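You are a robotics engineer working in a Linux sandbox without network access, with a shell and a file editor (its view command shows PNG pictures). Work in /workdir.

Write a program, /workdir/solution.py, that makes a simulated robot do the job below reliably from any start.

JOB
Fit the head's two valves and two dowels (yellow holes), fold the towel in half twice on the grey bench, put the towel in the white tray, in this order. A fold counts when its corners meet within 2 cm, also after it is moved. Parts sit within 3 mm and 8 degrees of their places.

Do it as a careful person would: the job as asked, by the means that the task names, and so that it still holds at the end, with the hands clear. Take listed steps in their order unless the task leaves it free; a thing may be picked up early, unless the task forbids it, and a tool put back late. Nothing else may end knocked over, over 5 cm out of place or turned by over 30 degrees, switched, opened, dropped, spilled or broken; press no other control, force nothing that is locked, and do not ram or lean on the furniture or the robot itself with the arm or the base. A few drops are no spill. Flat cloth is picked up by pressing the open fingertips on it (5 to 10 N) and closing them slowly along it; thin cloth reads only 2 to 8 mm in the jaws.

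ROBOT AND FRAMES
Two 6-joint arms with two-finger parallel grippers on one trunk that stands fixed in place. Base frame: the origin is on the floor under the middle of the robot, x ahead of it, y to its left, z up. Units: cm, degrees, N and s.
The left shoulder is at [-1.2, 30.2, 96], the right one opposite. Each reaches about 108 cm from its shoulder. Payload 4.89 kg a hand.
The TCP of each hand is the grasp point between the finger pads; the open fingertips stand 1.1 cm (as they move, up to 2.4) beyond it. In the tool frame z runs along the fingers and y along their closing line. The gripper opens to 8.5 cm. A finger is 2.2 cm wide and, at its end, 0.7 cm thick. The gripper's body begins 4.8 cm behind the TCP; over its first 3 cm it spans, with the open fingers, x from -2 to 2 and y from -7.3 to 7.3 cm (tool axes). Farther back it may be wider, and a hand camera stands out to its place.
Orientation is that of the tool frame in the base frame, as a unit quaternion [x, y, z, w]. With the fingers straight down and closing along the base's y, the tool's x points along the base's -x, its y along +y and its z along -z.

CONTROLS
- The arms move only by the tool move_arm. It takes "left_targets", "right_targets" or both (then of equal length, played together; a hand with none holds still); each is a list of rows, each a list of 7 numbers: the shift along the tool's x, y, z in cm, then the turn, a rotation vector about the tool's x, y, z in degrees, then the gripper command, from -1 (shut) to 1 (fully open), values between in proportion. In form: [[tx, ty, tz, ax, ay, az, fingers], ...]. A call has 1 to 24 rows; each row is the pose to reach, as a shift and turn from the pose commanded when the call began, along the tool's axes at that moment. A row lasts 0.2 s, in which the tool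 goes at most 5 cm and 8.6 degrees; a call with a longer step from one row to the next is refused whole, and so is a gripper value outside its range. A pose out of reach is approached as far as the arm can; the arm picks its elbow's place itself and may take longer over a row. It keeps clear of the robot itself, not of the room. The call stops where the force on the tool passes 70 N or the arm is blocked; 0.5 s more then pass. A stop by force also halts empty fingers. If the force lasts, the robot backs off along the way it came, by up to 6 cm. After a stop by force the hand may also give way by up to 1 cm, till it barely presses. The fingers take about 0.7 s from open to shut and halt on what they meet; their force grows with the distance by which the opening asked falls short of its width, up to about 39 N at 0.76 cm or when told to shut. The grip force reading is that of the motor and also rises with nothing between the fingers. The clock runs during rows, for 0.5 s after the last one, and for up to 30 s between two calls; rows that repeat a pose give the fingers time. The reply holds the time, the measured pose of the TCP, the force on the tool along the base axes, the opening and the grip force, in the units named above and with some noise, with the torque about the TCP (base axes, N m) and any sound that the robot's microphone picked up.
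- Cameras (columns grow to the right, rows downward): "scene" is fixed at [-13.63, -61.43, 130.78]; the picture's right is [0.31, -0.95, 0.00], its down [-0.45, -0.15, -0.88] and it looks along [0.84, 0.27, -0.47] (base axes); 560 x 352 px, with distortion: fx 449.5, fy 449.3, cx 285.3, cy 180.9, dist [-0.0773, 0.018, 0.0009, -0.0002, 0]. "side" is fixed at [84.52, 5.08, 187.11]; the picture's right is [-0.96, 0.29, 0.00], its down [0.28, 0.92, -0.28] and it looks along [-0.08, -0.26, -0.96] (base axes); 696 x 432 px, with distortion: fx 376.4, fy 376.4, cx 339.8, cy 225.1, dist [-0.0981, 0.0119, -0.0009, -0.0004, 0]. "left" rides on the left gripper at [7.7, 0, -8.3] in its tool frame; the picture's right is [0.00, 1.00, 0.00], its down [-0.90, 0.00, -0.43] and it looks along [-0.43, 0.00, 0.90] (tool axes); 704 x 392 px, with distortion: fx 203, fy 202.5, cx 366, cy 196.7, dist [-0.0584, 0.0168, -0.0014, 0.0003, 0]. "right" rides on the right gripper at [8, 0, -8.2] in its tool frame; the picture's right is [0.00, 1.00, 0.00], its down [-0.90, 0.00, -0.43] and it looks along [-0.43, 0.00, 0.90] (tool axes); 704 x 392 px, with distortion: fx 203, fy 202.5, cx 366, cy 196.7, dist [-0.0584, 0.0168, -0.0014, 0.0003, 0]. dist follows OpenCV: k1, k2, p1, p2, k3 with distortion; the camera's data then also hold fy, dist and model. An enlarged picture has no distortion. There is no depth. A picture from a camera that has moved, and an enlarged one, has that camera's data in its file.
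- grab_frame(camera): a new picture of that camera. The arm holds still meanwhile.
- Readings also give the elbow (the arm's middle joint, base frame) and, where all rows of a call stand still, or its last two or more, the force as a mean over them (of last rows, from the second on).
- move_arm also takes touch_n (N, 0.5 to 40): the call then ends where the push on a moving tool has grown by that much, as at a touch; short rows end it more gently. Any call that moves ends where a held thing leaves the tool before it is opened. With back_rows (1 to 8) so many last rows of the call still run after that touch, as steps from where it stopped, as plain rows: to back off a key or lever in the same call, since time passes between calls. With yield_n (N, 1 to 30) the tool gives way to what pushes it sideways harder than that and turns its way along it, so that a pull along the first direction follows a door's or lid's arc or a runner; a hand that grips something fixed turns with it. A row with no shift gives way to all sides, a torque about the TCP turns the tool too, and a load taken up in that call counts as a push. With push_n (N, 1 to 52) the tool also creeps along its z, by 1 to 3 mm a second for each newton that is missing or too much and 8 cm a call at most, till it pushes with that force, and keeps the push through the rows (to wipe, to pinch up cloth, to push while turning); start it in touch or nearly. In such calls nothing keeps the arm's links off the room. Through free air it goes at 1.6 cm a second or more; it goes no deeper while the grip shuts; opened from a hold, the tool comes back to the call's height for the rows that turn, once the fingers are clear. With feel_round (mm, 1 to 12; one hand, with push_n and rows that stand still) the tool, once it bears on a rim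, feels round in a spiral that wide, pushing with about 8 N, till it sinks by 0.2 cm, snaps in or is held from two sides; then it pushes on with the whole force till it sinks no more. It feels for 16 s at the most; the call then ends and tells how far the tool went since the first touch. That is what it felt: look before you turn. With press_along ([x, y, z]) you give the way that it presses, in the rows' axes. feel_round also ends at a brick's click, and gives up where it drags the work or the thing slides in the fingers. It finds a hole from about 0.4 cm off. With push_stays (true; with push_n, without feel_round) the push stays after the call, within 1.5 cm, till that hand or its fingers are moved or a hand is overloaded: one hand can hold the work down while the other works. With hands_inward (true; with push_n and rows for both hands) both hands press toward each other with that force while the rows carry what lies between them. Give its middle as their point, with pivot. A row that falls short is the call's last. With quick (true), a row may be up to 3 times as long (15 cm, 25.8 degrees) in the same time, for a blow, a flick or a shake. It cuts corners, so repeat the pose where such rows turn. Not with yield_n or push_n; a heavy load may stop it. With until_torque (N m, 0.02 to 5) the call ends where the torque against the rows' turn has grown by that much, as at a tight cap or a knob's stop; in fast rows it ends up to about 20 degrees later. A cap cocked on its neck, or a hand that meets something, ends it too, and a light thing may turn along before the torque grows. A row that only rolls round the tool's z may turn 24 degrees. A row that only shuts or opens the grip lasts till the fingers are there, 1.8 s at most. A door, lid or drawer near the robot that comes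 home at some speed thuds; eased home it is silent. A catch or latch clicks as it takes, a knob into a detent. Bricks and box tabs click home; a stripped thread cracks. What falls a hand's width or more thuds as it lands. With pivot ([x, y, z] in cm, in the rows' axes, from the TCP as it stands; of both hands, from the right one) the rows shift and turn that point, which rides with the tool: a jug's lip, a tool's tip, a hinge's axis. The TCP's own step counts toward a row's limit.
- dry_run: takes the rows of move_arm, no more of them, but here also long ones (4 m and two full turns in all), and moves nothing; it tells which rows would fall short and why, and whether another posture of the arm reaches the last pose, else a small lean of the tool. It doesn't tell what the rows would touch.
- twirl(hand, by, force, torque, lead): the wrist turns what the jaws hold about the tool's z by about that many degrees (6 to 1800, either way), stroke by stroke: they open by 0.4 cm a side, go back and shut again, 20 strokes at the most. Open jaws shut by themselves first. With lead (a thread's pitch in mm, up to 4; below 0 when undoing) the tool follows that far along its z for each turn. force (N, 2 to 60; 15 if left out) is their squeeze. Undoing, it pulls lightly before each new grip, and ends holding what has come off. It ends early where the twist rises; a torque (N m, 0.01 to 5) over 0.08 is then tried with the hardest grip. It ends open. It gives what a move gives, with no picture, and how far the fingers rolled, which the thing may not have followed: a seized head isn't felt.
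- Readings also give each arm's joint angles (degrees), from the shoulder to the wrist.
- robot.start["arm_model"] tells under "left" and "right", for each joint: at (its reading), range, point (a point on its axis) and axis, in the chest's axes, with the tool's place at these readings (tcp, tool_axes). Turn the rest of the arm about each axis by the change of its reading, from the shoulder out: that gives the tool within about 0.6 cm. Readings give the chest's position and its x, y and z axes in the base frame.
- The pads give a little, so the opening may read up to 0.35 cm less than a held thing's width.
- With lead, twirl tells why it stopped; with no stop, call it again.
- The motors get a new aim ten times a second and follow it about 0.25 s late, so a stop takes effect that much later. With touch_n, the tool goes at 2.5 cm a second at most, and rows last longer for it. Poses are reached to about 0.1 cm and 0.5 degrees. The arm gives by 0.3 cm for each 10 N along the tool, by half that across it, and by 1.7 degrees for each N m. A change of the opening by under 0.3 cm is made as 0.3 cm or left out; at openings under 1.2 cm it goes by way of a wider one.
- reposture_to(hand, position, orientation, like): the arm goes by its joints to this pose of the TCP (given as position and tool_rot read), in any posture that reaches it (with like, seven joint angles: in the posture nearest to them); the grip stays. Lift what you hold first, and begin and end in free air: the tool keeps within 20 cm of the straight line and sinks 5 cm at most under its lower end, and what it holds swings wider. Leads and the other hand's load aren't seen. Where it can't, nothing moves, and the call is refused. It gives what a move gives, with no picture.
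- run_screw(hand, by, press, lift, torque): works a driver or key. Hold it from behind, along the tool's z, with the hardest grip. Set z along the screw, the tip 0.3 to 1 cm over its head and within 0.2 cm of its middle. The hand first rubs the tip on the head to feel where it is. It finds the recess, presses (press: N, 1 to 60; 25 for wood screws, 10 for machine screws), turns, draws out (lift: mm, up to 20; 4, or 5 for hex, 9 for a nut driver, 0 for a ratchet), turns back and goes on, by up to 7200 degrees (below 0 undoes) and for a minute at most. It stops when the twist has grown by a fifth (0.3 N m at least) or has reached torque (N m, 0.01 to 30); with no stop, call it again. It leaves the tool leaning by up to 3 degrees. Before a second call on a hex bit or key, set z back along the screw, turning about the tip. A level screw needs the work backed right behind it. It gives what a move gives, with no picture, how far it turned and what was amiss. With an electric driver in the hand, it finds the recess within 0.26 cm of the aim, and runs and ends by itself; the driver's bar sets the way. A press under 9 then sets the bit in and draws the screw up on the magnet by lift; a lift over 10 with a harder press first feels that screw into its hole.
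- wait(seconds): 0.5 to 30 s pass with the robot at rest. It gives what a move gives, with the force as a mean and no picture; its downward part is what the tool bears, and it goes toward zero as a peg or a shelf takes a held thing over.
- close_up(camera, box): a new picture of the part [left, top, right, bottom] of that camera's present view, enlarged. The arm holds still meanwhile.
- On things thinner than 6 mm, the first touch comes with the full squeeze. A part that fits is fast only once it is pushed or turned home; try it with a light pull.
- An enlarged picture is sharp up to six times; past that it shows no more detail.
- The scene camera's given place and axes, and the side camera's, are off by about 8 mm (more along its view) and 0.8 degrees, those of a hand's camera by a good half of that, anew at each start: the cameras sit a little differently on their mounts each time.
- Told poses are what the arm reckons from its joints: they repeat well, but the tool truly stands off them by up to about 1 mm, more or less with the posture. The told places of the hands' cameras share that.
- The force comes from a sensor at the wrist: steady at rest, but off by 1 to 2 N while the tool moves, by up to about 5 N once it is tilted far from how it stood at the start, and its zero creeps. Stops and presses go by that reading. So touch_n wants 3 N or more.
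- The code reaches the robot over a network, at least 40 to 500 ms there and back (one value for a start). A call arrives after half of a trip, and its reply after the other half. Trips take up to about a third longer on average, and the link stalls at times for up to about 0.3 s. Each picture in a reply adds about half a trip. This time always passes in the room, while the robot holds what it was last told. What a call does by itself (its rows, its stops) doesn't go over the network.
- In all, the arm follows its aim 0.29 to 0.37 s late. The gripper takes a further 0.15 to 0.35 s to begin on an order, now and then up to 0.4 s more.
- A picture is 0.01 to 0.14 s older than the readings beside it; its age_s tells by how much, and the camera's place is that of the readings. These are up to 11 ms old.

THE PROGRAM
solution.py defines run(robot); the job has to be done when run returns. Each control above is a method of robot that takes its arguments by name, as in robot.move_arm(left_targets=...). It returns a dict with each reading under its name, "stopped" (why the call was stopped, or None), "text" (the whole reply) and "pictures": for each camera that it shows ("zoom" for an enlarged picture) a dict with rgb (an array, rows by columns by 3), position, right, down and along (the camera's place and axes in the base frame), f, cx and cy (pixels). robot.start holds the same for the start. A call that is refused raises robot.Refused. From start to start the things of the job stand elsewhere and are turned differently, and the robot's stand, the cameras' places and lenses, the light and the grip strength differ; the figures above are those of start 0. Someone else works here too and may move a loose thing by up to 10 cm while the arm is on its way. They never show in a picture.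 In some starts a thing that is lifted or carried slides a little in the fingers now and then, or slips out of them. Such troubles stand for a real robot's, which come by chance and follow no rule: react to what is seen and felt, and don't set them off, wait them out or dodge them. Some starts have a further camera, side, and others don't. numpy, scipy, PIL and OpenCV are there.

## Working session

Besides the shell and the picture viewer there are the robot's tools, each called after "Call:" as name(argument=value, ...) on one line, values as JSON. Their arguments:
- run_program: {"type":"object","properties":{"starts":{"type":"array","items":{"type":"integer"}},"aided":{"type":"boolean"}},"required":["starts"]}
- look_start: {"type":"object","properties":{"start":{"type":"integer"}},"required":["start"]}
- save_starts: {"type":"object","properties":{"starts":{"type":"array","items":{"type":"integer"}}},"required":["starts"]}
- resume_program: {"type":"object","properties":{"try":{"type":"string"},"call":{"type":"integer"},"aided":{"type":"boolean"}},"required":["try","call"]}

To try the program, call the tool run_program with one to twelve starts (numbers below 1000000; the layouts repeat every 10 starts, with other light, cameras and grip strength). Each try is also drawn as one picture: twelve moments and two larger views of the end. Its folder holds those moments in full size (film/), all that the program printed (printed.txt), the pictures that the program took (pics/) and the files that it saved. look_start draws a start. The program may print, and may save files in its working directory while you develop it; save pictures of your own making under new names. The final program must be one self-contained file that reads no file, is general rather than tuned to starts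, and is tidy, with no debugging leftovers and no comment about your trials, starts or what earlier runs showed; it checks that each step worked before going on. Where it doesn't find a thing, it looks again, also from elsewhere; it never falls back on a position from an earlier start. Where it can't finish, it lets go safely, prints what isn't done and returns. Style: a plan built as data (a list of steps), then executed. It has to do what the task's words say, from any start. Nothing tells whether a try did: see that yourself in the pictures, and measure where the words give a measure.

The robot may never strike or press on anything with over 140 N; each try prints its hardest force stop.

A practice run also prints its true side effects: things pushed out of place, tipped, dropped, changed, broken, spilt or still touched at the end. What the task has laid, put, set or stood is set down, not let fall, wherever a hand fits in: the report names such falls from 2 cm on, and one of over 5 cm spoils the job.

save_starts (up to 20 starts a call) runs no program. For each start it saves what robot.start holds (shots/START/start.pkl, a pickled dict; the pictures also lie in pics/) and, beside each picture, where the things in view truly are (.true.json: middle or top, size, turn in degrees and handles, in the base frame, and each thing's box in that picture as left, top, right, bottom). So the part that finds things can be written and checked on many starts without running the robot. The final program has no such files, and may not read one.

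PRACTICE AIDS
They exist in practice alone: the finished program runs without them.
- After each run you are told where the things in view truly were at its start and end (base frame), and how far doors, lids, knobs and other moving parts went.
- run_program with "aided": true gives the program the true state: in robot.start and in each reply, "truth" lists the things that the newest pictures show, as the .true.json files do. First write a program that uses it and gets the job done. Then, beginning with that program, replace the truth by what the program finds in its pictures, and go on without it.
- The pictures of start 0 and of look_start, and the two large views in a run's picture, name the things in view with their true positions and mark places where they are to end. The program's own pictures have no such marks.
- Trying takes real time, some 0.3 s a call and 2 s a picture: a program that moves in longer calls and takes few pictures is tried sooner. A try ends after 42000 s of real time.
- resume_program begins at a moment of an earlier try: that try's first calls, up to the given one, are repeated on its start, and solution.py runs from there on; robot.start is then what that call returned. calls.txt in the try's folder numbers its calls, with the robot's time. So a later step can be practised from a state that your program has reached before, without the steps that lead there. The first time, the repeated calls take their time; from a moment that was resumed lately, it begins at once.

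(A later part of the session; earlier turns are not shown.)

```bash
cd /workdir && cat src/56_scene.py src/52_boxes.py && cat dev/res.sh dev/e42.py dev/common.py dev/stow.sh dev/carry.sh dev/e46.py dev/e36.py dev/ed.py; ls runs 2>/dev/null | tail -20; ls
```

```text
# ---------------------------------------------------------------- the scene

REST = {LEFT: make_pose((42, 20, 100)), RIGHT: make_pose((50, -50, 105))}
LOOKOUTS = np.array([(58, -52, 104, 15, 0, 0), (66, -64, 100, 0, -18, 90), (88, -64, 100, 12, -18, 90),
                     (88, -38, 104, 12, 0, 0), (74, -22, 106, 10, 5, 0), (74, -52, 104, 0, -10, 0)], float)
RING_VIEWS = ((28, (25, 0), 0, (0, -0.2)), (20, (25, 0), 0, (0.6, -0.3)), (20, (25, 0), 0, (-0.6, -0.3)),
              (20, (5, 15), 70, (0, -0.2)), (20, (5, -15), -70, (0, -0.2)), (19, (-8, 0), 0, (0, -0.45)))
PEGS = [(along, across, 3.8) for along in (-4.8, 4.8) for across in (-1.7, 1.7)]


class Scene:
    """What has been seen of the things on the bench."""

    def __init__(self, rig):
        self.rig, self.head, self.views = rig, None, []
        self.loose, self.fitted, self.in_fingers, self.misses = [], {}, None, 0
        self.towel, self.folds, self.facing, self.spreads = None, None, 180, 0
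        rig.obstacles.update(ROOM)

    def held(self):
        """The part in the right hand, where it is now."""
        return self.in_fingers and self.in_fingers[0].carried(self.in_fingers[1], self.rig.pose(RIGHT))

    def note_held(self, part):
        pose = self.rig.pose(RIGHT)
        self.in_fingers = part and (part, pose)
        spheres = part.spheres() if part else np.zeros((0, 4))
        self.rig.arms[RIGHT].load = np.c_[(spheres[:, :3] - pose[:3]) @ axes_of(pose), spheres[:, 3]]

    def overview(self, pose):
        self.rig.travel(RIGHT, pose, opening=0.0)
        lens = self.rig.lens(RIGHT, pose)
        box = [*(lens.centre - [1.0, 0.9] * lens.focal), *(lens.centre + [1.0, 0.22] * lens.focal)]
        reply = self.rig.call("close_up", camera=RIGHT, box=[max(int(v), 0) for v in box])
        return self.rig.view(RIGHT, reply["pictures"]["zoom"])

    def note_head(self, head):
        self.head = head
        self.rig.obstacles.update(head.boxes())
        for bore, kind in self.fitted.items():
            self.rig.obstacles[bore] = Spheres(self.seated(kind, bore).spheres())

    def seated(self, kind, bore):
        return Part(kind, self.head.mouth(bore) + (kind.length - kind.sunk) * UP, -UP)

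    def calibrate(self):
        """Finds the head, and from several views of its rings how the right camera sits on its hand."""
        rig = self.rig
        pair = next(filter(None, (ring_pair(yellow_rings(self.overview(pose)), 1.0) for pose in LOOKOUTS)), None)
        if pair is None:
            raise Setback("the head's yellow holes are not to be seen")
        holes = np.array([centre for centre, _ in pair])
        middle, views = holes.mean(axis=0), []
        rig.obstacles["head"] = Box(middle - 5 * UP, (26, 26, 10))
        for distance, lean, yaw, off_axis in RING_VIEWS:
            pose = rig.facing(RIGHT, middle, distance, lean, yaw, off_axis)
            if rig.clearance(RIGHT, pose, 0.0) > 1.0:
                rig.travel(RIGHT, pose)
                views.append(rig.zoom(RIGHT, middle, 6.2))
        holes, rig.mounts[RIGHT] = fit_rings(views, holes)
        self.note_head(Head.seen_in([View(view.picture, rig.mounts[RIGHT]) for view in views], holes))

    def follow_head(self):
        """Checks that the head is where it was, and looks for it if it is not. Gives the view that shows it."""
        rig = self.rig
        view = rig.zoom(RIGHT, self.head.middle, 6.2)
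        head = self.head.followed(view)
        for pose in [rig.facing(RIGHT, self.head.middle, 30, (0, 0), 0, (0, -0.4)), *LOOKOUTS]:
            if head:
                break
            pair = ring_pair(yellow_rings(self.overview(pose)), 0.5)
            if pair:
                holes = at_height([centre for centre, _ in pair], self.head.middle[2])
                view = rig.inspect(RIGHT, circle(holes.mean(axis=0), 5.0, 4), 24, -UP)
                head = Head.seen_in([view], holes).followed(view)
        if not head:
            raise Setback("the head is not to be seen")
        self.note_head(head)
        return view

    def look_round(self):
        """Looks over the bench from several sides."""
        if self.head is None:
            self.calibrate()
        self.views = [self.overview(pose) for pose in LOOKOUTS]
        self.follow_head()
        return self.views

    def survey(self):
        """Notes what stands on the bench and is in the arms' way."""
        obstacles = self.rig.obstacles
        views = self.blotted(self.look_round(), "head", "pipe")
        block, tray = find_box(views, woodness, BLOCK_SIZE), find_tray(views)
        if block is None or tray is None:
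            raise Setback("the block or the tray is not to be seen")
        obstacles.update(block=block, tray=tray, towel=find_heap(views))
        edges = Edges(views, block.middle, 0.06)
        fits = [edges.fit_standing(Part(DOWEL, block.middle + block.axes @ peg, -UP), 0.15) for peg in PEGS]
        self.loose = [part for part, score in sorted(fits, key=lambda fit: -fit[1]) if score > 0.27]

    def blotted(self, views, *names):
        """The right camera's views with these things blotted out."""
        hidden = [self.rig.obstacles[name].corners(0.1) for name in names]
        return [View(view.picture, self.rig.mounts[RIGHT], view.hidden + hidden) for view in views]

    def on_bench(self, kind):
        """The parts of about this kind that the last survey shows on the bench, best first."""
        found = find_parts(self.blotted(self.views, "head", "pipe", "towel", "block", "tray"), kind, BENCH)
        for part, score in found[:4]:
            note("guess", part, score)
        return [part for part, score in found[:4] if score > 0.25]

    def strayed(self, kind):
        """The parts of about this kind that the last survey shows on top of other things."""
        for name, level in (("tray", BENCH + Tray.FLOOR), ("head", DECK), ("block", BENCH + BLOCK_SIZE[2])):
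            for part, score in find_parts(self.views, kind, level, self.rig.obstacles[name])[:2]:
                if score > 0.3:
                    yield part

    def avoid_all_but(self, part):
        self.loose = [other for other in self.loose if length(other.middle - part.middle) > 1.5]
        self.rig.obstacles["loose"] = Spheres(np.vstack([np.zeros((1, 4)), *(other.spheres() for other in self.loose)]))


# ---------------------------------------------------------------- finding the block and the tray

BLOCK_SIZE, TRAY_SIZE = (14.0, 5.0, 3.6), (28.0, 21.5, 2.8)


def warmth(view):
    """How much redder than the picture's greys each pixel is: wood is warm, the towel is cold."""
    image = view.smooth(0.7) + 3
    ratio = np.log(image[..., 0] / image[..., 2])
    greys = ratio[(np.abs(ratio) < 0.3) & (image[..., 1] > 25)]
    return ratio - np.float32(np.percentile(greys, 30) if len(greys) else 0)


def woodness(view):
    return np.clip((warmth(view) - 0.42) / 0.12, -1, 1) * view.open_part()


def blueness(view):
    return np.clip((-warmth(view) - 0.3) / 0.1, -1, 1) * view.open_part()


def whiteness(view):
    shade, free = np.log(view.smooth(0.7).min(axis=2) + 3), view.open_part()
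    chart = Chart(BENCH_LOW, BENCH_HIGH, 1)
    on_bench = chart.draw(view, shade, BENCH)[chart.draw(view, free * (np.abs(warmth(view)) < 0.4), BENCH) > 0.99]
    if len(on_bench) < 50:
        return 0 * free
    return np.clip((shade - np.float32(np.percentile(on_bench, 45)) - 0.25) / 0.1, -1, 1) * free


def find_box(views, likeness, size):
    """The box of this size on the bench whose outline best encloses what looks like it, or None."""
    marks = [likeness(view) for view in views]
    chart = Chart(BENCH_LOW - 3, BENCH_HIGH - [0, 10], 3)
    drawn = np.array([chart.draw(view, mark, BENCH + size[2]) for view, mark in zip(views, marks)])
    agreed = (drawn.sum(axis=0) > 0.3 * np.abs(drawn).sum(axis=0) + 0.1).astype(np.uint8)
    lines = outlines(cv2.morphologyEx(agreed, cv2.MORPH_OPEN, np.ones((7, 7), np.uint8)))
    if not lines or cv2.contourArea(lines[0]) < 0.3 * size[0] * size[1] * chart.scale ** 2:
        return None
    middle, _, yaw = cv2.minAreaRect(chart.place(lines[0]).astype(np.float32))
    sums = [np.cumsum(np.pad(mark, 1), axis=1) for mark in marks]

    def box(values):
        return Box((*values[:2], BENCH + size[2] / 2), size, values[2])

    def enclosed(values):
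        total = 0.0
        for view, running in zip(views, sums):
            hull = cv2.convexHull(view.project(box(values).corners()).astype(np.float32))[:, 0] + [0.5, 1]
            line = np.vstack([np.linspace(a, b, 40) for a, b in zip(hull, np.roll(hull, -1, axis=0))])
            along = ndimage.map_coordinates(running, ((line[1:] + line[:-1]) / 2).T[::-1], order=1, mode="nearest")
            total += along @ np.diff(line[:, 1])
        return total

    fits = [climb(enclosed, (*middle, yaw + quarter), (0.6, 0.6, 3.0)) for quarter in (0, 90)]
    return box(max(fits, key=lambda fit: fit[1])[0])


def find_tray(views):
    tray = find_box(views, whiteness, TRAY_SIZE)
    for blur in (0.4, 0.15) if tray else ():
        tray, _ = Edges(views, tray.middle, blur, None).fit(
            lambda values: Tray((*values[:2], BENCH + TRAY_SIZE[2] / 2), TRAY_SIZE, values[2]),
            (*tray.middle[:2], tray.yaw), (2 * blur, 2 * blur, 4 * blur))
    return tray


def find_heap(views):
    """A box round all that is blue."""
    chart = Chart(BENCH_LOW, BENCH_HIGH, 2)
    votes = sum(chart.draw(view, blueness(view), BENCH + 1) for view in views)
    lines = outlines(votes > 0.5)
    if not lines:
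        raise Setback("the towel is not to be seen")
    middle, size, yaw = cv2.minAreaRect(chart.place(lines[0]).astype(np.float32))
    return Box((*middle, BENCH + 2.0), (*size, 4.0), yaw)


#!/bin/sh
# res.sh FOLDS FACING TRIES   (resume with free hands)
cd /workdir; ./build.sh e42; echo "FOLDS,FACING,TRIES=$1,$2,($3,)" >> solution.py; tail -1 solution.py
# resume with free hands, finding everything anew: append FOLDS,FACING,TRIES
def run(robot):
    rig=setup(robot); rig.obstacles={}; scene=Scene(rig)
    rig.travel(LEFT,REST[LEFT]); scene.survey()
    rig.obstacles.pop('towel')
    scene.folds,scene.facing,scene.spreads=FOLDS,FACING,0
    look_at_towel(scene,find_heap(scene.views).middle)
    plan=few(PLAN[8:],*TRIES); first=0 if FOLDS is None else FOLDS+1
    def skip(k):
        act=plan[k].action; n=[0]
        def f(scene):
            n[0]+=1
            if n[0]>1: act(scene)
        return plan[k]._replace(action=f,tries=plan[k].tries+1)
    execute(scene,[skip(k) if k<first else plan[k] for k in range(len(plan))])
def setup(robot):
    if 'arm_model' not in robot.start: robot.start['arm_model']=ARM_MODEL
    for h in (LEFT,RIGHT):
        if h not in robot.start['pictures']:
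            robot.start['pictures'][h]=robot.grab_frame(camera=h)['pictures'][h]
    rig=Rig(robot); rig.truth=robot.start.get('truth')
    rig.obstacles=dict(bench=Box.spanning((57.4,-74.5,0),(109.6,16.8,73)),wall=Box.spanning((-50,-100,0),(130,-75,250)),back=Box.spanning((110,-100,0),(130,100,250)),shelf=Box.spanning((69.7,20,0),(115,120,200)))
    if rig.truth:
        for t in tru(rig,'scraped cylinder head'): rig.obstacles['head']=Box(t['centre'],t['size'],t['yaw'])
    return rig
def towel(rig):
    t=tru(rig,'towel')[0]; P('towel',t['own_corners'],t['lies_open'],t['top_z']); return np.array(t['own_corners'])
def st(rig,h,tag=''):
    s=rig.state; P(tag,rig.ncall,s['time_s'],rig.pose(h),'F',s[h+'_contact_force'],'o',s[h+'_opening'],s[h+'_grasp_force'])

CAL={0: ([[64.062, -35.73, 83.03], [72.681, -38.622, 83.03]], [-0.143, 0.962, -0.144, -0.114, -0.356, -0.351]), 1: ([[74.197, -46.166, 83.03], [65.973, -42.316, 83.03]], [-0.022, 0.096, 0.791, -0.256, -0.267, -0.042]), 2: ([[70.937, -39.364, 83.03], [66.62, -47.353, 83.03]], [-0.303, 0.71, 0.055, -0.205, -0.049, -0.112]), 3: ([[68.963, -42.487, 83.03], [74.094, -34.994, 83.03]], [0.09, -0.14, 0.493, 0.308, -0.506, -0.135]), 4: ([[73.585, -36.205, 83.03], [65.752, -31.612, 83.03]], [0.16, 0.105, 0.301, 0.064, -0.177, 0.379]), 5: ([[70.53, -51.306, 83.03], [77.957, -46.083, 83.03]], [0.345, 0.2, -0.629, 0.633, 0.497, 0.209]), 6: ([[72.07, -47.807, 83.03], [68.8, -39.336, 83.03]], [0.378, 0.096, 0.672, -0.199, -0.027, 0.675]), 7: ([[74.956, -37.355, 83.03], [65.883, -37.639, 83.03]], [-0.321, -0.287, 0.39, 0.106, -0.907, -0.317]), 8: ([[66.763, -39.344, 83.03], [74.051, -44.759, 83.03]], [-0.245, 0.313, -0.518, -0.243, -0.011, -0.103]), 9: ([[73.898, -42.679, 83.03], [64.926, -44.059, 83.03]], [0.099, 0.178, -0.251, 0.074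, -0.067, 0.145])}
def resumed(robot,n=3):
    rig=setup(robot); rig.obstacles={}
    for h in (LEFT,RIGHT):
        if rig.opening(h)<1.5: rig.asked[h]=0.0
    scene=Scene(rig); rig.mounts[RIGHT]=np.array(CAL[n][1]); scene.note_head(Head(np.array(CAL[n][0])))
    return rig,scene
def tw(rig,tag=''):
    t=tru(rig,'towel')[0]; C=np.array(t['own_corners']); L('  TOWEL',tag,C,t['lies_open'],t['top_z']); return C
def peek(rig,tag,at,r=14,cams=('scene',)):
    for c in cams:
        if c in (LEFT,RIGHT): rig.look(c); continue
        if c not in PEEK: PEEK[c]=rig.look(c)
        p=PEEK[c].project(np.array(at,float)); k=r*PEEK[c].focal[0]/length(at-PEEK[c].place)
        rig.view(c,rig.call('close_up',camera=c,box=[max(0,int(v)) for v in (*(p-[k*1.4,k]),*(p+[k*1.4,k]))])['pictures']['zoom'])
    return tw(rig,tag)
PEEK={}
def HOOK(tag):
    rig=RIGS[-1]
    if tag in ('before','look','down'): rig.look(LEFT); rig.look(RIGHT); C=tw(rig,tag)
    else: rig.look('scene'); C=tw(rig,tag)
    return dict(zip((RIGHT,LEFT),sorted(C[np.argsort(C[:,2])[:2]],key=lambda c:c[1])))
def corners(rig,o):
    tw(rig); cs=o.corners(); note('corners',None,[(c.tip[:2].round(1).tolist(),round(c.inward),float(c.reach)) for c in cs]); return cs

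def trace(e):
    import traceback
    return '' if isinstance(e,Setback) else ''.join(traceback.format_tb(e.__traceback__)[-3:])
def tw(rig,tag=''):
    t=tru(rig,'towel')
    if not t: return
    t=t[0]; C=np.array(t['own_corners']); d=np.linalg.norm(C[:,None]-C,axis=2).max()
    L('  TOWEL',tag,C,t['lies_open'],t['top_z'],*(['SPREAD',d] if d<9 else [])); return C
def HOOK(tag):
    rig=RIGS[-1]
    if rig.truth: rig.look('scene'); tw(rig,tag)
def few(plan,*tries): return [s._replace(tries=t) for s,t in zip(plan,tries)]
TRAYS={0: (96.5, -58.4, -89.0), 1: (96.6, -51.7, -88.0), 2: (95.7, -53.8, -90.0), 3: (95.7, -53.8, -90.0), 4: (96.7, -55.9, -91.0), 5: (95.9, -47.5, -90.0), 6: (94.6, -52.8, -91.0), 7: (97.1, -55.2, -90.0), 8: (96.8, -51.6, -92.0), 9: (96.1, -48.6, -89.0)}
#!/bin/sh
# stow.sh RUN : build e43 for the stow's "taken" moment of that run, and tell the call
cd /workdir; ./build.sh ${2:-e43}; python3 - "$1" <<'P'
import sys,glob,pickle,re
d=glob.glob('runs/'+sys.argv[1]+'*')[0]
n=[int(l.split()[0]) for l in open(d+'/log.txt') if re.match(r"\d+ \d+s taken \['right'",l) and 'left' not in l][0]
v=pickle.load(open(f'{d}/v{n+1:03d}.pkl','rb')); last=sorted(glob.glob(d+'/v[0-9]*.pkl'))[-1]
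m=pickle.load(open(last,'rb'))['mount'].round(3).tolist()
holes=[[float(x) for x in re.findall(r'-?\d+\.\d+',l)[:4]] for l in open(d+'/log.txt') if ' calibrated ' in l][-1]; holes=[holes[:2],holes[2:]]
k=int(d.split('start')[1])%10
open('solution.py','a').write(f"HOLES={holes};MR={m};TRAY={k}\nif length(np.subtract(HOLES[0],HOLES[1])-np.subtract(*CAL[TRAY][0])[:2])>12: HOLES=HOLES[::-1]\n")
print(d,n,holes)
P
#!/bin/sh
cd /workdir; d=$(ls -d runs/* | tail -1); grep -E "SETBACK" $d/log.txt; grep -E "carry|TOWEL" $d/log.txt | tr -d "[]'" | sed 's/, /,/g' | paste - - | awk '{split($4,a,","); printf "%s %.0f,%.0f,%.0f l%.0f,%.0f y%.0f | %s %s %s\n",$1,a[1],a[2],a[3],a[4],a[5],a[6],$6,$8,$10}'
# resume at "taken" of the stow, production motion: append HOLES,MR,TRAY
_carry=carry
def carry(rig, poses, step):
    _carry(rig,poses,step); rig.look(RIGHT); tw(rig)
def take_edge(*a): pass
def edge_to_take(*a): return 0,0
def run(robot):
    rig,scene=resumed(robot,0)
    rig.mounts[RIGHT]=np.array(MR,float)
    scene.note_head(Head(at_height(HOLES,DECK)))
    rig.obstacles['tray']=Tray((*TRAYS[TRAY][:2],BENCH+1.4),TRAY_SIZE,TRAYS[TRAY][2])
    attempt(scene,'stow',stow)
PLAN=PLAN[:8]+few(PLAN[8:],12,4,3,2)
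def sub(f,a,b):
    f='/workdir/'+('' if '/' in f else 'src/')+f; s=open(f).read(); assert a in s,(f,a); open(f,'w').write(s.replace(a,b,1))
def swap(f,start,end,b):
    f='/workdir/'+('' if '/' in f else 'src/')+f; s=open(f).read(); i=s.index(start); j=s.index(end,i+1) if end else len(s); open(f,'w').write(s[:i]+b+s[j:])
079_start68
079_start69
080_start63
081_start63
082_start64
083_start63
084_start70
084_start71
084_start72
084_start73
084_start74
084_start75
084_start76
084_start77
084_start78
084_start79
084_start80
084_start81
085_start72
086_start72
__pycache__
build.sh
dev
pics
runs
shots
solution.py
src
start0
```

```bash
cd /workdir && cat src/40_rig.py; cat dev/dbg.py
```

```text
# ---------------------------------------------------------------- the robot

HUBS = {LEFT: (62.0, 5.0), RIGHT: (62.0, -42.0)}
CAREFUL_BELOW = 86.0


def finger_outlines(opening):
    """Corner sets, in tool axes from the shut fingertips, of what a hand's camera sees of it."""
    end, gap = -tip_retreat(opening), opening / 2
    parts = [list(itertools.product((-2.2, 2.2), (-4.2, 4.2), (-7.0, -9.5)))]
    for side in (-1, 1):
        pad = [(gap - 0.15, end + 0.2), (gap + 0.9, end + 0.2), (gap + 1.5, end - 0.6),
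               (gap + 1.6, end - 4.2), (gap - 0.15, end - 4.2)]
        links = [(gap - 0.2, end - 3.7), (gap + 3.3, end - 4.2), (7.3, -9.0), (0.8, -9.0)]
        parts.append([(x, side * y, z) for x in (-1.3, 1.3) for y, z in pad])
        parts.append([(x, side * y, z) for x in (-2.1, 2.1) for y, z in links])
    return [np.array(part, float) for part in parts]


def exposure(poses):
    """How long a way takes, weighted by how far a load would fall and how near to the bench's front edge."""
    path = np.vstack([between(a, b, 4.0, 8.0) for a, b in zip(poses, poses[1:])])
    height, inside = path[:, 2] - BENCH, path[:, 0] - BENCH_LOW[0]
    return np.sum(0.02 * height + 1 / (1 + np.exp((inside - 3 - 0.6 * height) / 3)))


def low_ways(start, goal):
    """Ways that keep low till they are well over the bench."""
    for ahead, aside, lift, rise in itertools.product((0, 6, 12, 20), (-4, 0, 4, 10, 20), (0, 3.5), (0, 6, 12)):
        inland = shifted(start, (ahead, aside, lift))
        top = max(inland[2] + rise, goal[2])
        for shares, short in itertools.product(((0, 0), (0, 1), (0.12, 0.12), (0.5, 0.7), (1, 1)), (0.0, 0.3)):
            low, high = start[3:] + np.outer(shares, (goal - start)[3:])
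            yield [shifted(start, lift * UP), np.r_[inland[:3], low], np.r_[inland[:2], top, high],
                   np.r_[goal[:2] + short * (inland - goal)[:2], top, goal[3:]], goal]


class Rig:
    """The robot's controls in terms of poses in the base frame."""

    def __init__(self, robot):
        self.robot, self.state = robot, robot.start
        chest = np.array(robot.start["chest position"], float)
        self.arms = {hand: Arm(robot.start["arm_model"][hand], chest) for hand in (LEFT, RIGHT)}
        self.asked = {hand: self.opening(hand) for hand in self.arms}
        self.mounts = {hand: np.zeros(6) for hand in self.arms}
        self.obstacles = {}

    def call(self, control, **arguments):
        reply = getattr(self.robot, control)(**arguments)
        if "left_position" in reply and "right_position" in reply:
            self.state = reply
        return reply

    def tool(self, hand):
        axes = Rotation.from_quat(self.state[hand + "_tool_rot"]).as_matrix()
        return np.array(self.state[hand + "_position"], float), axes

    def pose(self, hand):
        tcp, axes = self.tool(hand)
        return self.arms[hand].unwound(pose_from(tcp + TIP * axes[:, 2], axes))

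    def opening(self, hand):
        return float(self.state[hand + "_opening"])

    def force(self, hand):
        return np.array(self.state[hand + "_contact_force"], float)

    def row(self, hand, pose, opening):
        tcp, axes = self.tool(hand)
        goal = axes_of(pose)
        shift = axes.T @ (pose[:3] - TIP * goal[:, 2] - tcp)
        fingers = np.clip(2 * opening / FULL_OPENING - 1, -1, 1)
        return [round(float(v), 4) for v in (*shift, *turn_of(axes.T @ goal), fingers)]

    def play(self, paths, openings=None, **options):
        """Runs through one pose a row, for one hand or both. Tells why it stopped early, or None."""
        count = len(next(iter(paths.values())))
        calls = -(-count // 22)
        for part in np.array_split(np.arange(count), calls):
            targets = {}
            for hand, path in paths.items():
                widths = (openings or {}).get(hand, [self.asked[hand]] * count)
                targets[hand + "_targets"] = [self.row(hand, path[k], widths[k]) for k in part]
                self.asked[hand] = widths[part[-1]]
            reply = self.call("move_arm", **targets, **options)
            stopped = reply["stopped"] or next((key for key in reply if "out of reach" in key), None)
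            if stopped:
                return stopped
        return None

    def path(self, hand, poses, step=4.0, angle=8.0):
        stations = [self.pose(hand)] + [self.arms[hand].unwound(pose) for pose in poses]
        return np.vstack([between(a, b, step, angle) for a, b in zip(stations, stations[1:])])

    def move(self, hand, *poses, step=4.0, angle=8.0, **options):
        """Goes straight from pose to pose."""
        return self.play({hand: self.path(hand, poses, step, angle)}, **options)

    def move_both(self, goals, step=3.0, angle=8.0, **options):
        """Takes the hands through their lists of poses in step with each other."""
        paths = {hand: [self.pose(hand)] for hand in goals}
        for poses in zip(*goals.values()):
            ends = {hand: self.arms[hand].unwound(pose) for hand, pose in zip(goals, poses)}
            count = max(len(between(paths[hand][-1], ends[hand], step, angle)) for hand in goals)
            for hand, path in paths.items():
                path.extend(np.linspace(path[-1], ends[hand], count + 1)[1:])
        return self.play({hand: path[1:] for hand, path in paths.items()}, **options)

    def shift(self, hand, by, **options):
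        return self.move(hand, shifted(self.pose(hand), np.asarray(by, float)), **options)

    def grip(self, hand, opening, rows=1, **options):
        """Sets the opening in so many even steps and tells what it then reads."""
        widths = [*np.linspace(self.opening(hand), opening, rows + 1)[1:], opening]
        self.play({hand: [self.pose(hand)] * len(widths)}, {hand: widths}, **options)
        return self.opening(hand)

    def stand(self, hand, rows, **options):
        return self.play({hand: [self.pose(hand)] * rows}, **options)

    def surroundings(self, hand, without=()):
        """All that this hand and its arm keep clear of, the other arm included."""
        things = [thing for name, thing in self.obstacles.items() if name not in without]
        other = LEFT if hand == RIGHT else RIGHT
        spheres = self.arms[other].spheres(self.pose(other), self.opening(other))
        if spheres is not None and other not in without:
            things.append(Spheres(spheres + [0, 0, 0, 0.5]))
        return things

    def clearance(self, hand, pose, opening, without=()):
        arm = self.arms[hand]
        return arm.clearance(arm.unwound(pose), opening, self.surroundings(hand, without))

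    def route(self, hand, goal, opening):
        """Of some simple ways to the goal that keep clear of everything, the shortest or the safest for a load."""
        arm, things = self.arms[hand], self.surroundings(hand)
        start, goal = self.pose(hand), arm.unwound(goal)
        margins = [np.clip(arm.clearance(pose, opening, things) - 0.2, -9.0, 2.0) for pose in (start, goal)]
        if margins[1] < -0.2:
            raise Setback(f"the {hand} hand has no room at {np.round(goal[:3])}")

        @functools.cache
        def is_clear(a, b):
            for pose in between(np.array(a), np.array(b), 2.0, 6.0)[::-1]:
                needed = min(2.0, *(margin + 0.1 * length(pose[:2] - end[:2])
                                    for margin, end in zip(margins, (start, goal))))
                if arm.clearance(pose, opening, things) < needed:
                    return False
            return True

        def withdrawn(pose, rise, inward=0.0, leaning=1.0):
            return make_pose([*(pose[:2] + inward * (HUBS[hand] - pose[:2])), pose[2] + rise],
                             leaning * pose[3:5], pose[5])

        ways = [[goal]]
        for manner in itertools.product((0, 5, 12, 22), (0.0, 0.25, 0.6, 1.0, (1.0, 0.0)), (1.0, 0.0)):
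            first, last = withdrawn(start, *manner), withdrawn(goal, *manner)
            ways += [[first, goal], [last, goal], [(first + last) / 2, goal], [first, last, goal]]
            ways.append([withdrawn(start, manner[0]), first, last, withdrawn(goal, manner[0]), goal])
        ways.sort(key=lambda way: sum(length(b[:3] - a[:3]) + 1 for a, b in zip([start] + way, way)))
        if len(arm.load):
            ways = sorted([*ways, *low_ways(start, goal)], key=lambda way: exposure([start, *way]))
        for way in ways:
            if all(is_clear(tuple(a), tuple(b)) for a, b in zip([start] + way, way)):
                return way
        raise Setback(f"the {hand} hand has no clear way to {np.round(goal[:3])}")

    def unwind(self, hand):
        """Rolls the hand back a little if its last joint is near an end of its range."""
        roll = self.state[hand + "_joint angles"][-1] * (1 if hand == LEFT else -1)
        if abs(roll) > 168:
            self.play({hand: self.pose(hand) - np.outer([7, 14, 21], [0, 0, 0, 0, 0, np.sign(roll)])})

    def travel(self, hand, goal, opening=None):
        """Goes to a pose through free air, feeling its way where it comes down among the things on the bench."""
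        self.unwind(hand)
        path = self.path(hand, self.route(hand, goal, max(self.opening(hand), opening or 0.0)))
        if opening is not None:
            self.asked[hand] = opening
        free = 1 + max(np.flatnonzero((path[:, 2] > CAREFUL_BELOW) | (path[:, 0] < BENCH_LOW[0])), default=len(path))
        stopped = self.play({hand: path[:free]})
        if not stopped and free < len(path):
            stopped = self.play({hand: path[free:]}, touch_n=12)
        if stopped or length(self.pose(hand)[:3] - goal[:3]) > 1.0:
            raise Setback(f"the {hand} hand did not arrive ({stopped or 'out of reach'})")

    def view(self, camera, picture):
        hidden = []
        for hand, arm in self.arms.items():
            pose, opening = self.pose(hand), self.opening(hand)
            spheres = arm.spheres(pose, opening)
            if hand == camera:
                hidden += [pose[:3] + part @ axes_of(pose).T for part in finger_outlines(opening)]
            elif spheres is not None:
                hidden += [sphere[:3] + 0.85 * sphere[3] * CUBE for sphere in spheres]
        return View(picture, self.mounts.get(camera, np.zeros(6)), hidden)

    def look(self, camera):
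        return self.view(camera, self.call("grab_frame", camera=camera)["pictures"][camera])

    def lens(self, hand, pose):
        """The view, without a new picture, that a hand's camera has at a pose."""
        start, picture = self.robot.start, dict(self.robot.start["pictures"][hand])
        axes = axes_of(pose)
        change = axes @ Rotation.from_quat(start[hand + "_tool_rot"]).as_matrix().T
        offset = np.subtract(picture["position"], start[hand + "_position"])
        picture.update({k: change @ picture[k] for k in ("right", "down", "along")})
        picture["position"] = pose[:3] - TIP * axes[:, 2] + change @ offset
        return View(picture, self.mounts[hand])

    def share_seen(self, hand, pose, points):
        """The share of the points that a hand's camera sees at a pose, past its fingers and their load."""
        load = np.vstack([sphere[:3] + sphere[3] * CUBE for sphere in self.arms[hand].load])
        lens = self.lens(hand, pose)
        lens.hidden = [pose[:3] + part @ axes_of(pose).T for part in [load, *finger_outlines(self.opening(hand))]]
        return lens.sample(lens.open_part(), points).mean()

    def zoom(self, hand, place, radius):
        """An enlarged picture of what lies within the radius of a place."""
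        lens = self.lens(hand, self.pose(hand))
        pixels = lens.project(place + radius * np.vstack([lens.axes.T, -lens.axes.T]))
        size = np.array(lens.rgb.shape[1::-1])
        low = np.clip(pixels.min(axis=0), 0, size - 40)
        high = np.clip(pixels.max(axis=0), low + 40, size)
        reply = self.call("close_up", camera=hand, box=[int(v) for v in (*low, *high)])
        return self.view(hand, reply["pictures"]["zoom"])

    def facing(self, hand, place, distance, lean, yaw, off_axis=(0.0, 0.0)):
        """The pose at which a hand's camera has the place at this distance and off its axis."""
        lens = self.lens(hand, make_pose((0, 0, 0), lean, yaw))
        return make_pose(place - lens.place - distance * lens.axes @ unit([*off_axis, 1.0]), lean, yaw)

    def inspect(self, hand, points, distance, wish, unlike=(), rise=0.25):
        """An enlarged picture of the points, from where they are in sight along about the wished way."""
        place = points.mean(axis=0)
        choices = []
        for lean_x, lean_y, yaw in itertools.product(range(-15, 46, 10), range(-35, 36, 10), range(-120, 121, 30)):
            pose = self.facing(hand, place, distance, (lean_x, lean_y), yaw, (0.0, -rise))
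            eye = self.lens(hand, pose).place
            way = unit(place - eye)
            sight = points[:, None] - np.arange(1.5, 13, 0.8)[:, None] * way
            hidden = np.any([thing.distance(sight) < 0.1 for thing in self.obstacles.values()
                             if isinstance(thing, Box)], axis=(0, 2)).mean()
            alike = sum(max(0.0, 0.5 - length(way - unit(place - view.place))) for view in unlike)
            effort = 0.002 * length(pose[3:] - self.pose(hand)[3:])
            choices.append((length(way - unit(wish)) + 2 * hidden + 2 * alike + effort, pose))
        self.travel(hand, self.first_free(hand, choices, self.opening(hand), 1.2))
        return self.zoom(hand, place, np.linalg.norm(points - place, axis=1).max() + 1.5)

    def first_free(self, hand, choices, opening, room):
        """Of pairs of cost and pose, the cheapest pose that has this much room."""
        for _, pose in sorted(choices, key=lambda choice: choice[0]):
            if self.clearance(hand, pose, opening) > room:
                return pose
        raise Setback(f"the {hand} hand has no room")


# ---- development hooks
import pickle, time
ARM_MODEL={'left': {'at': [31.33, 24.16, 0.0, 69.09, 93.24, 90.09, 31.34], 'range': [[-170.0, 170.0], [-95.0, 112.0], [0.0, 0.0], [2.0, 164.0], [-66.0, 273.0], [-170.0, 170.0], [-175.0, 175.0]], 'point': [[6.0, 42.0, 0.0], [-1.18, 30.21, 0.0], [-1.18, 30.21, 0.0], [20.5, 32.36, 38.78], [53.93, 12.01, 36.55], [47.32, 1.16, 36.55], [55.87, -4.03, 26.55]], 'axis': [[0.0, 0.0, -1.0], [0.52, 0.8542, 0.0], [0.0, 0.0, 0.0], [0.52, 0.8542, 0.0], [-0.52, -0.8542, 0.0], [0.8542, -0.52, -0.0003], [-0.0006, -0.0015, 1.0]], 'slides': [False, False, False, False, False, False, False], 'tcp': [55.88, -4.01, 12.34], 'tool_axes': [[-1.0, -0.0001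, -0.0006], [-0.0001, 1.0, 0.0015], [0.0006, 0.0015, -1.0]]}, 'right': {'at': [-38.17, -15.92, 0.0, 119.69, 103.8, 89.96, -38.13], 'range': [[-170.0, 170.0], [-95.0, 112.0], [0.0, 0.0], [2.0, 164.0], [-66.0, 273.0], [-170.0, 170.0], [-175.0, 175.0]], 'point': [[6.0, -42.0, 0.0], [14.53, -31.15, 0.0], [14.53, -31.15, 0.0], [-2.73, -34.25, 40.87], [27.2, -57.78, 31.54], [35.05, -47.79, 31.54], [42.92, -53.97, 21.55]], 'axis': [[0.0, 0.0, 1.0], [0.618, 0.7862, 0.0], [0.0, 0.0, 0.0], [0.618, 0.7862, 0.0], [-0.618, -0.7862, 0.0], [-0.7862, 0.618, -0.0006], [0.0009, 0.0001, -1.0]], 'slides': [False, False, False, False, False, False, False], 'tcp': [42.93, -53.97, 7.34], 'tool_axes': [[-1.0, 0.0007, -0.0009], [0.0007, 1.0, 0.0001], [0.0009, 0.0001, -1.0]]}}
def P(*a): print(*[np.round(x,2).tolist() if isinstance(x,(np.ndarray,float,np.floating)) else x for x in a],flush=True)
def tru(rig,name):
    return [t for t in (rig.truth or []) if t['name']==name]
_call=Rig.call
def _c(self,control,**k):
    r=_call(self,control,**k)
    if r.get('truth'): self.truth=r['truth']
    self.ncall=getattr(self,'ncall',0)+1
    known=('stopped','text','truth','pictures','time_s','chest position','chest axes')
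    extra={a:b for a,b in r.items() if a not in known and not a.startswith(('left_','right_')) and 'joints allow' not in a and not a.startswith(("stopped","hardest press","stops so far"))}
    if control=='move_arm' and (extra or (r['stopped'] and 'as much as was asked' not in r['stopped'])): L('   [%d]'%self.ncall,str(r['stopped'])[:110],str(extra)[:200])
    return r
Rig.call=_c; Rig.truth=None; Rig.ncall=0
_view=Rig.view
def _v(self,camera,picture):
    v=_view(self,camera,picture)
    p={a:b for a,b in picture.items() if a!='rgb'}
    pickle.dump(dict(picture=p,mount=self.mounts.get(camera,np.zeros(6)),hidden=v.hidden,truth=self.truth,camera=camera,poses={h:self.pose(h) for h in self.arms},openings={h:self.opening(h) for h in self.arms}),open('v%03d.pkl'%self.ncall,'wb'))
    return v
Rig.view=_v
RIGS=[]
_init=Rig.__init__
def _i(self,robot):
    _init(self,robot); RIGS.append(self); self.truth=robot.start.get('truth')
Rig.__init__=_i
LOG=open('log.txt','w')
def _r(x):
    if isinstance(x,(np.ndarray,float,np.floating)): return np.round(x,2).tolist()
    if isinstance(x,dict): return {k:_r(v) for k,v in x.items()}
    if isinstance(x,(list,tuple)): return [_r(v) for v in x]
    return x
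def L(*a): print(*[_r(x) for x in a],file=LOG,flush=True)
def note(tag,part=None,*a):
    rig=RIGS[-1]; extra=[]
    if isinstance(part,Part):
        extra=[part.kind.name]
        ts=[t for t in rig.truth or [] if 'lapped' in t['name'] or 'dowel' in t['name']]
        if ts:
            t=min(ts,key=lambda t:length(part.middle-t['centre'])); extra+=['<',t['name'][:5],part.middle-t['centre'],'tilt',t['tilt'],round(angle_between(part.axis,-UP)),'>']
        else: extra+=[part.middle]
    elif part is not None: extra=[part]
    L(getattr(rig,'ncall',0),'%.0fs'%rig.state['time_s'],tag,*extra,*a)
```

```bash
cd /workdir && dev/carry.sh; cat dev/e43.py; cat runs/086_start72/printed.txt | tail; ls runs/086_start72 | head -30; for r in runs/084_start*; do echo $r $(grep -E "calibrated|note_head" $r/log.txt | tail -1 | cut -c1-120); done
```

```text
2 58,-10,76 l30,-0 y270 | 74.4,-17.2,73.7,74.6,-16.5,73.1,74.7,-17.3,73.4,74.9,-17.0,73.4 77.2 0.94
4 58,-13,76 l29,6 y281 | 75.3,-16.9,73.7,75.4,-16.2,73.1,75.6,-17.0,73.4,75.7,-16.6,73.4 77.7 0.93
6 59,-15,76 l28,12 y293 | 76.2,-16.3,73.7,76.3,-15.6,73.1,76.5,-16.4,73.4,76.6,-16.0,73.4 77.6 0.93
8 60,-18,76 l25,17 y304 | 77.2,-15.5,73.7,77.1,-14.8,73.1,77.5,-15.5,73.4,77.5,-15.1,73.4 77.7 0.93
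10 61,-20,76 l21,21 y316 | 78.0,-14.4,73.7,77.8,-13.8,73.1,78.4,-14.4,73.4,78.3,-13.9,73.5 77.6 0.9
12 63,-21,76 l16,25 y327 | 78.7,-13.0,73.7,78.4,-12.4,73.1,79.0,-12.9,73.4,78.9,-12.5,73.5 77.7 0.9
14 65,-23,76 l11,28 y338 | 79.0,-11.6,73.7,78.6,-11.1,73.1,79.3,-11.5,73.4,79.1,-11.1,73.5 77.6 0.88
16 68,-23,76 l4,20 y350 | 79.1,-10.2,73.7,78.6,-9.7,73.1,79.4,-10.0,73.4,79.1,-9.6,73.5 77.8 0.93
18 70,-24,76 l-0,5 y361 | 78.8,-9.0,73.7,78.2,-8.6,73.1,79.0,-8.7,73.4,78.7,-8.5,73.5 77.8 0.94
20 73,-23,76 l0,0 y372 | 78.3,-7.5,73.7,77.7,-7.3,73.1,78.5,-7.2,73.4,78.2,-7.1,73.5 77.9 0.87
22 76,-23,76 l-8,18 y384 | 77.5,-5.7,73.7,76.9,-5.6,73.1,77.6,-5.3,73.4,77.2,-5.2,73.5 77.8 0.85
24 78,-22,76 l-12,16 y395 | 76.5,-4.4,73.7,75.9,-4.4,73.1,76.6,-4.0,73.4,76.2,-4.0,73.5 77.7 0.86
26 80,-20,76 l-22,21 y407 | 75.1,-3.2,73.7,74.5,-3.3,73.1,75.1,-2.8,73.4,74.7,-2.9,73.5 77.8 0.85
28 82,-18,76 l-25,16 y418 | 73.7,-2.4,73.7,73.1,-2.7,73.1,73.6,-2.0,73.4,73.2,-2.2,73.5 77.7 0.91
31 98,-28,78 l8,-5 y418 | 90.5,-14.0,73.7,89.9,-14.2,73.1,90.4,-13.6,73.4,90.0,-13.7,73.5 80.5 0.87
33 96,-38,80 l-0,10 y0 | 100.5,-23.0,73.7,99.9,-22.9,73.1,100.7,-22.8,73.4,100.3,-22.6,73.5 82.2 0.86
36 96,-44,80 l-0,10 y0 | 103.1,-29.2,73.7,102.6,-29.0,73.1,103.4,-29.0,73.4,103.0,-28.8,73.5 82.3 0.85
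38 96,-49,79 l-0,10 y0 | 103.1,-34.0,73.6,102.8,-34.0,73.1,103.6,-34.0,73.3,103.2,-33.8,73.4 81.3 0.82
40 96,-53,78 l-0,5 y0 | 103.2,-39.3,76.9,103.0,-39.1,76.4,103.9,-39.4,76.6,103.5,-39.3,76.8 80.3 0.97
42 96,-57,77 l0,0 y0 | 103.0,-41.1,74.1,102.9,-41.2,73.5,103.7,-41.4,73.9,103.3,-41.2,74.0 79.0 0.92
44 96,-61,75 l0,-10 y0 | 102.8,-44.9,74.1,102.7,-45.1,73.5,103.5,-45.2,73.9,103.2,-45.0,74.0 77.9 0.9
47 96,-62,76 l0,-10 y0 | 102.8,-44.9,74.1,102.7,-45.1,73.5,103.5,-45.2,73.9,103.2,-45.0,74.0 77.1 0.9
49 96,-63,77 l0,-15 y0 | 102.8,-44.9,74.1,102.7,-45.1,73.5,103.5,-45.2,73.9,103.2,-45.0,74.0 75.0 0.9
51 96,-63,81 l0,-20 y0 | 102.8,-44.9,74.1,102.7,-45.1,73.5,103.5,-45.2,73.9,103.2,-45.0,74.0 75.0 0.9
TOWEL 75,0,0 l0,0 y0 | 0.9  
# resume at "taken" of the stow with stepwise truth: append HOLES,MR,TRAY
def carry(rig, poses, step):
    for p in poses:
        rig.move(RIGHT,p,step=step); rig.look(RIGHT); note('carry',None,p); tw(rig)
def take_edge(*a): pass
def edge_to_take(*a): return 0,0
def run(robot):
    rig,scene=resumed(robot,0)
    rig.mounts[RIGHT]=np.array(MR,float)
    scene.note_head(Head(at_height(HOLES,DECK)))
    rig.obstacles['tray']=Tray((*TRAYS[TRAY][:2],BENCH+1.4),TRAY_SIZE,TRAYS[TRAY][2])
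    attempt(scene,'stow',stow)
calls.txt
film
film.png
log.txt
pics
printed.txt
solution.py
v002.pkl
v004.pkl
v006.pkl
v008.pkl
v010.pkl
v012.pkl
v014.pkl
v016.pkl
v018.pkl
v020.pkl
v022.pkl
v024.pkl
v026.pkl
v028.pkl
v031.pkl
v033.pkl
v034.pkl
v036.pkl
v038.pkl
v040.pkl
v042.pkl
v044.pkl
v047.pkl
runs/084_start70 15 20s calibrated 12 [64.03, -35.71, 72.65, -38.61, -0.16, 0.08, -0.03, -0.34, 0.35, 0.11] [0.08, 0.26]
runs/084_start71 15 24s calibrated 12 [65.94, -42.34, 74.16, -46.19, 0.05, -0.25, 0.32, 0.15, -0.24, -0.01] [0.11, 0.29]
runs/084_start72 15 21s calibrated 12 [66.62, -47.45, 70.94, -39.46, -0.08, -0.53, 0.29, -0.15, -0.95, 0.29] [0.09, 0.37]
runs/084_start73 15 20s calibrated 12 [68.86, -42.52, 74.02, -35.05, 0.2, 0.23, -0.19, 0.0, 0.22, 0.32] [0.16, 0.43]
runs/084_start74 15 22s calibrated 12 [65.82, -31.53, 73.65, -36.12, 0.27, -0.09, 0.48, 0.22, -0.12, -0.09] [0.11, 0.33]
runs/084_start75 135 232s calibrated 15 [70.54, -51.25, 77.96, -46.08, -0.22, -0.39, -0.43, 0.55, 0.26, -0.26] [0.24, 27.81]
runs/084_start76 15 22s calibrated 12 [68.76, -39.26, 72.04, -47.73, -0.05, -0.18, -0.08, -0.14, 0.32, 0.92] [0.08, 0.2]
runs/084_start77 15 21s calibrated 12 [65.83, -37.6, 74.9, -37.31, 0.34, 0.04, -0.73, -0.09, -0.19, 0.47] [0.09, 0.33]
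runs/084_start78 15 22s calibrated 12 [66.75, -39.4, 74.04, -44.81, -0.2, 0.19, 0.2, 0.13, 0.04, 0.06] [0.07, 0.17]
runs/084_start79 15 21s calibrated 12 [64.93, -43.93, 73.91, -42.53, -0.01, -0.56, 0.89, -0.29, 0.26, 0.14] [0.12, 0.96]
runs/084_start80 15 22s calibrated 12 [64.1, -35.68, 72.71, -38.59, 0.08, 0.33, -0.15, 0.15, -0.53, -0.04] [0.12, 0.32]
runs/084_start81 15 22s calibrated 12 [66.01, -42.39, 74.23, -46.23, -0.16, -0.16, 0.3, -0.24, -0.2, -0.15] [0.08, 0.23]
```

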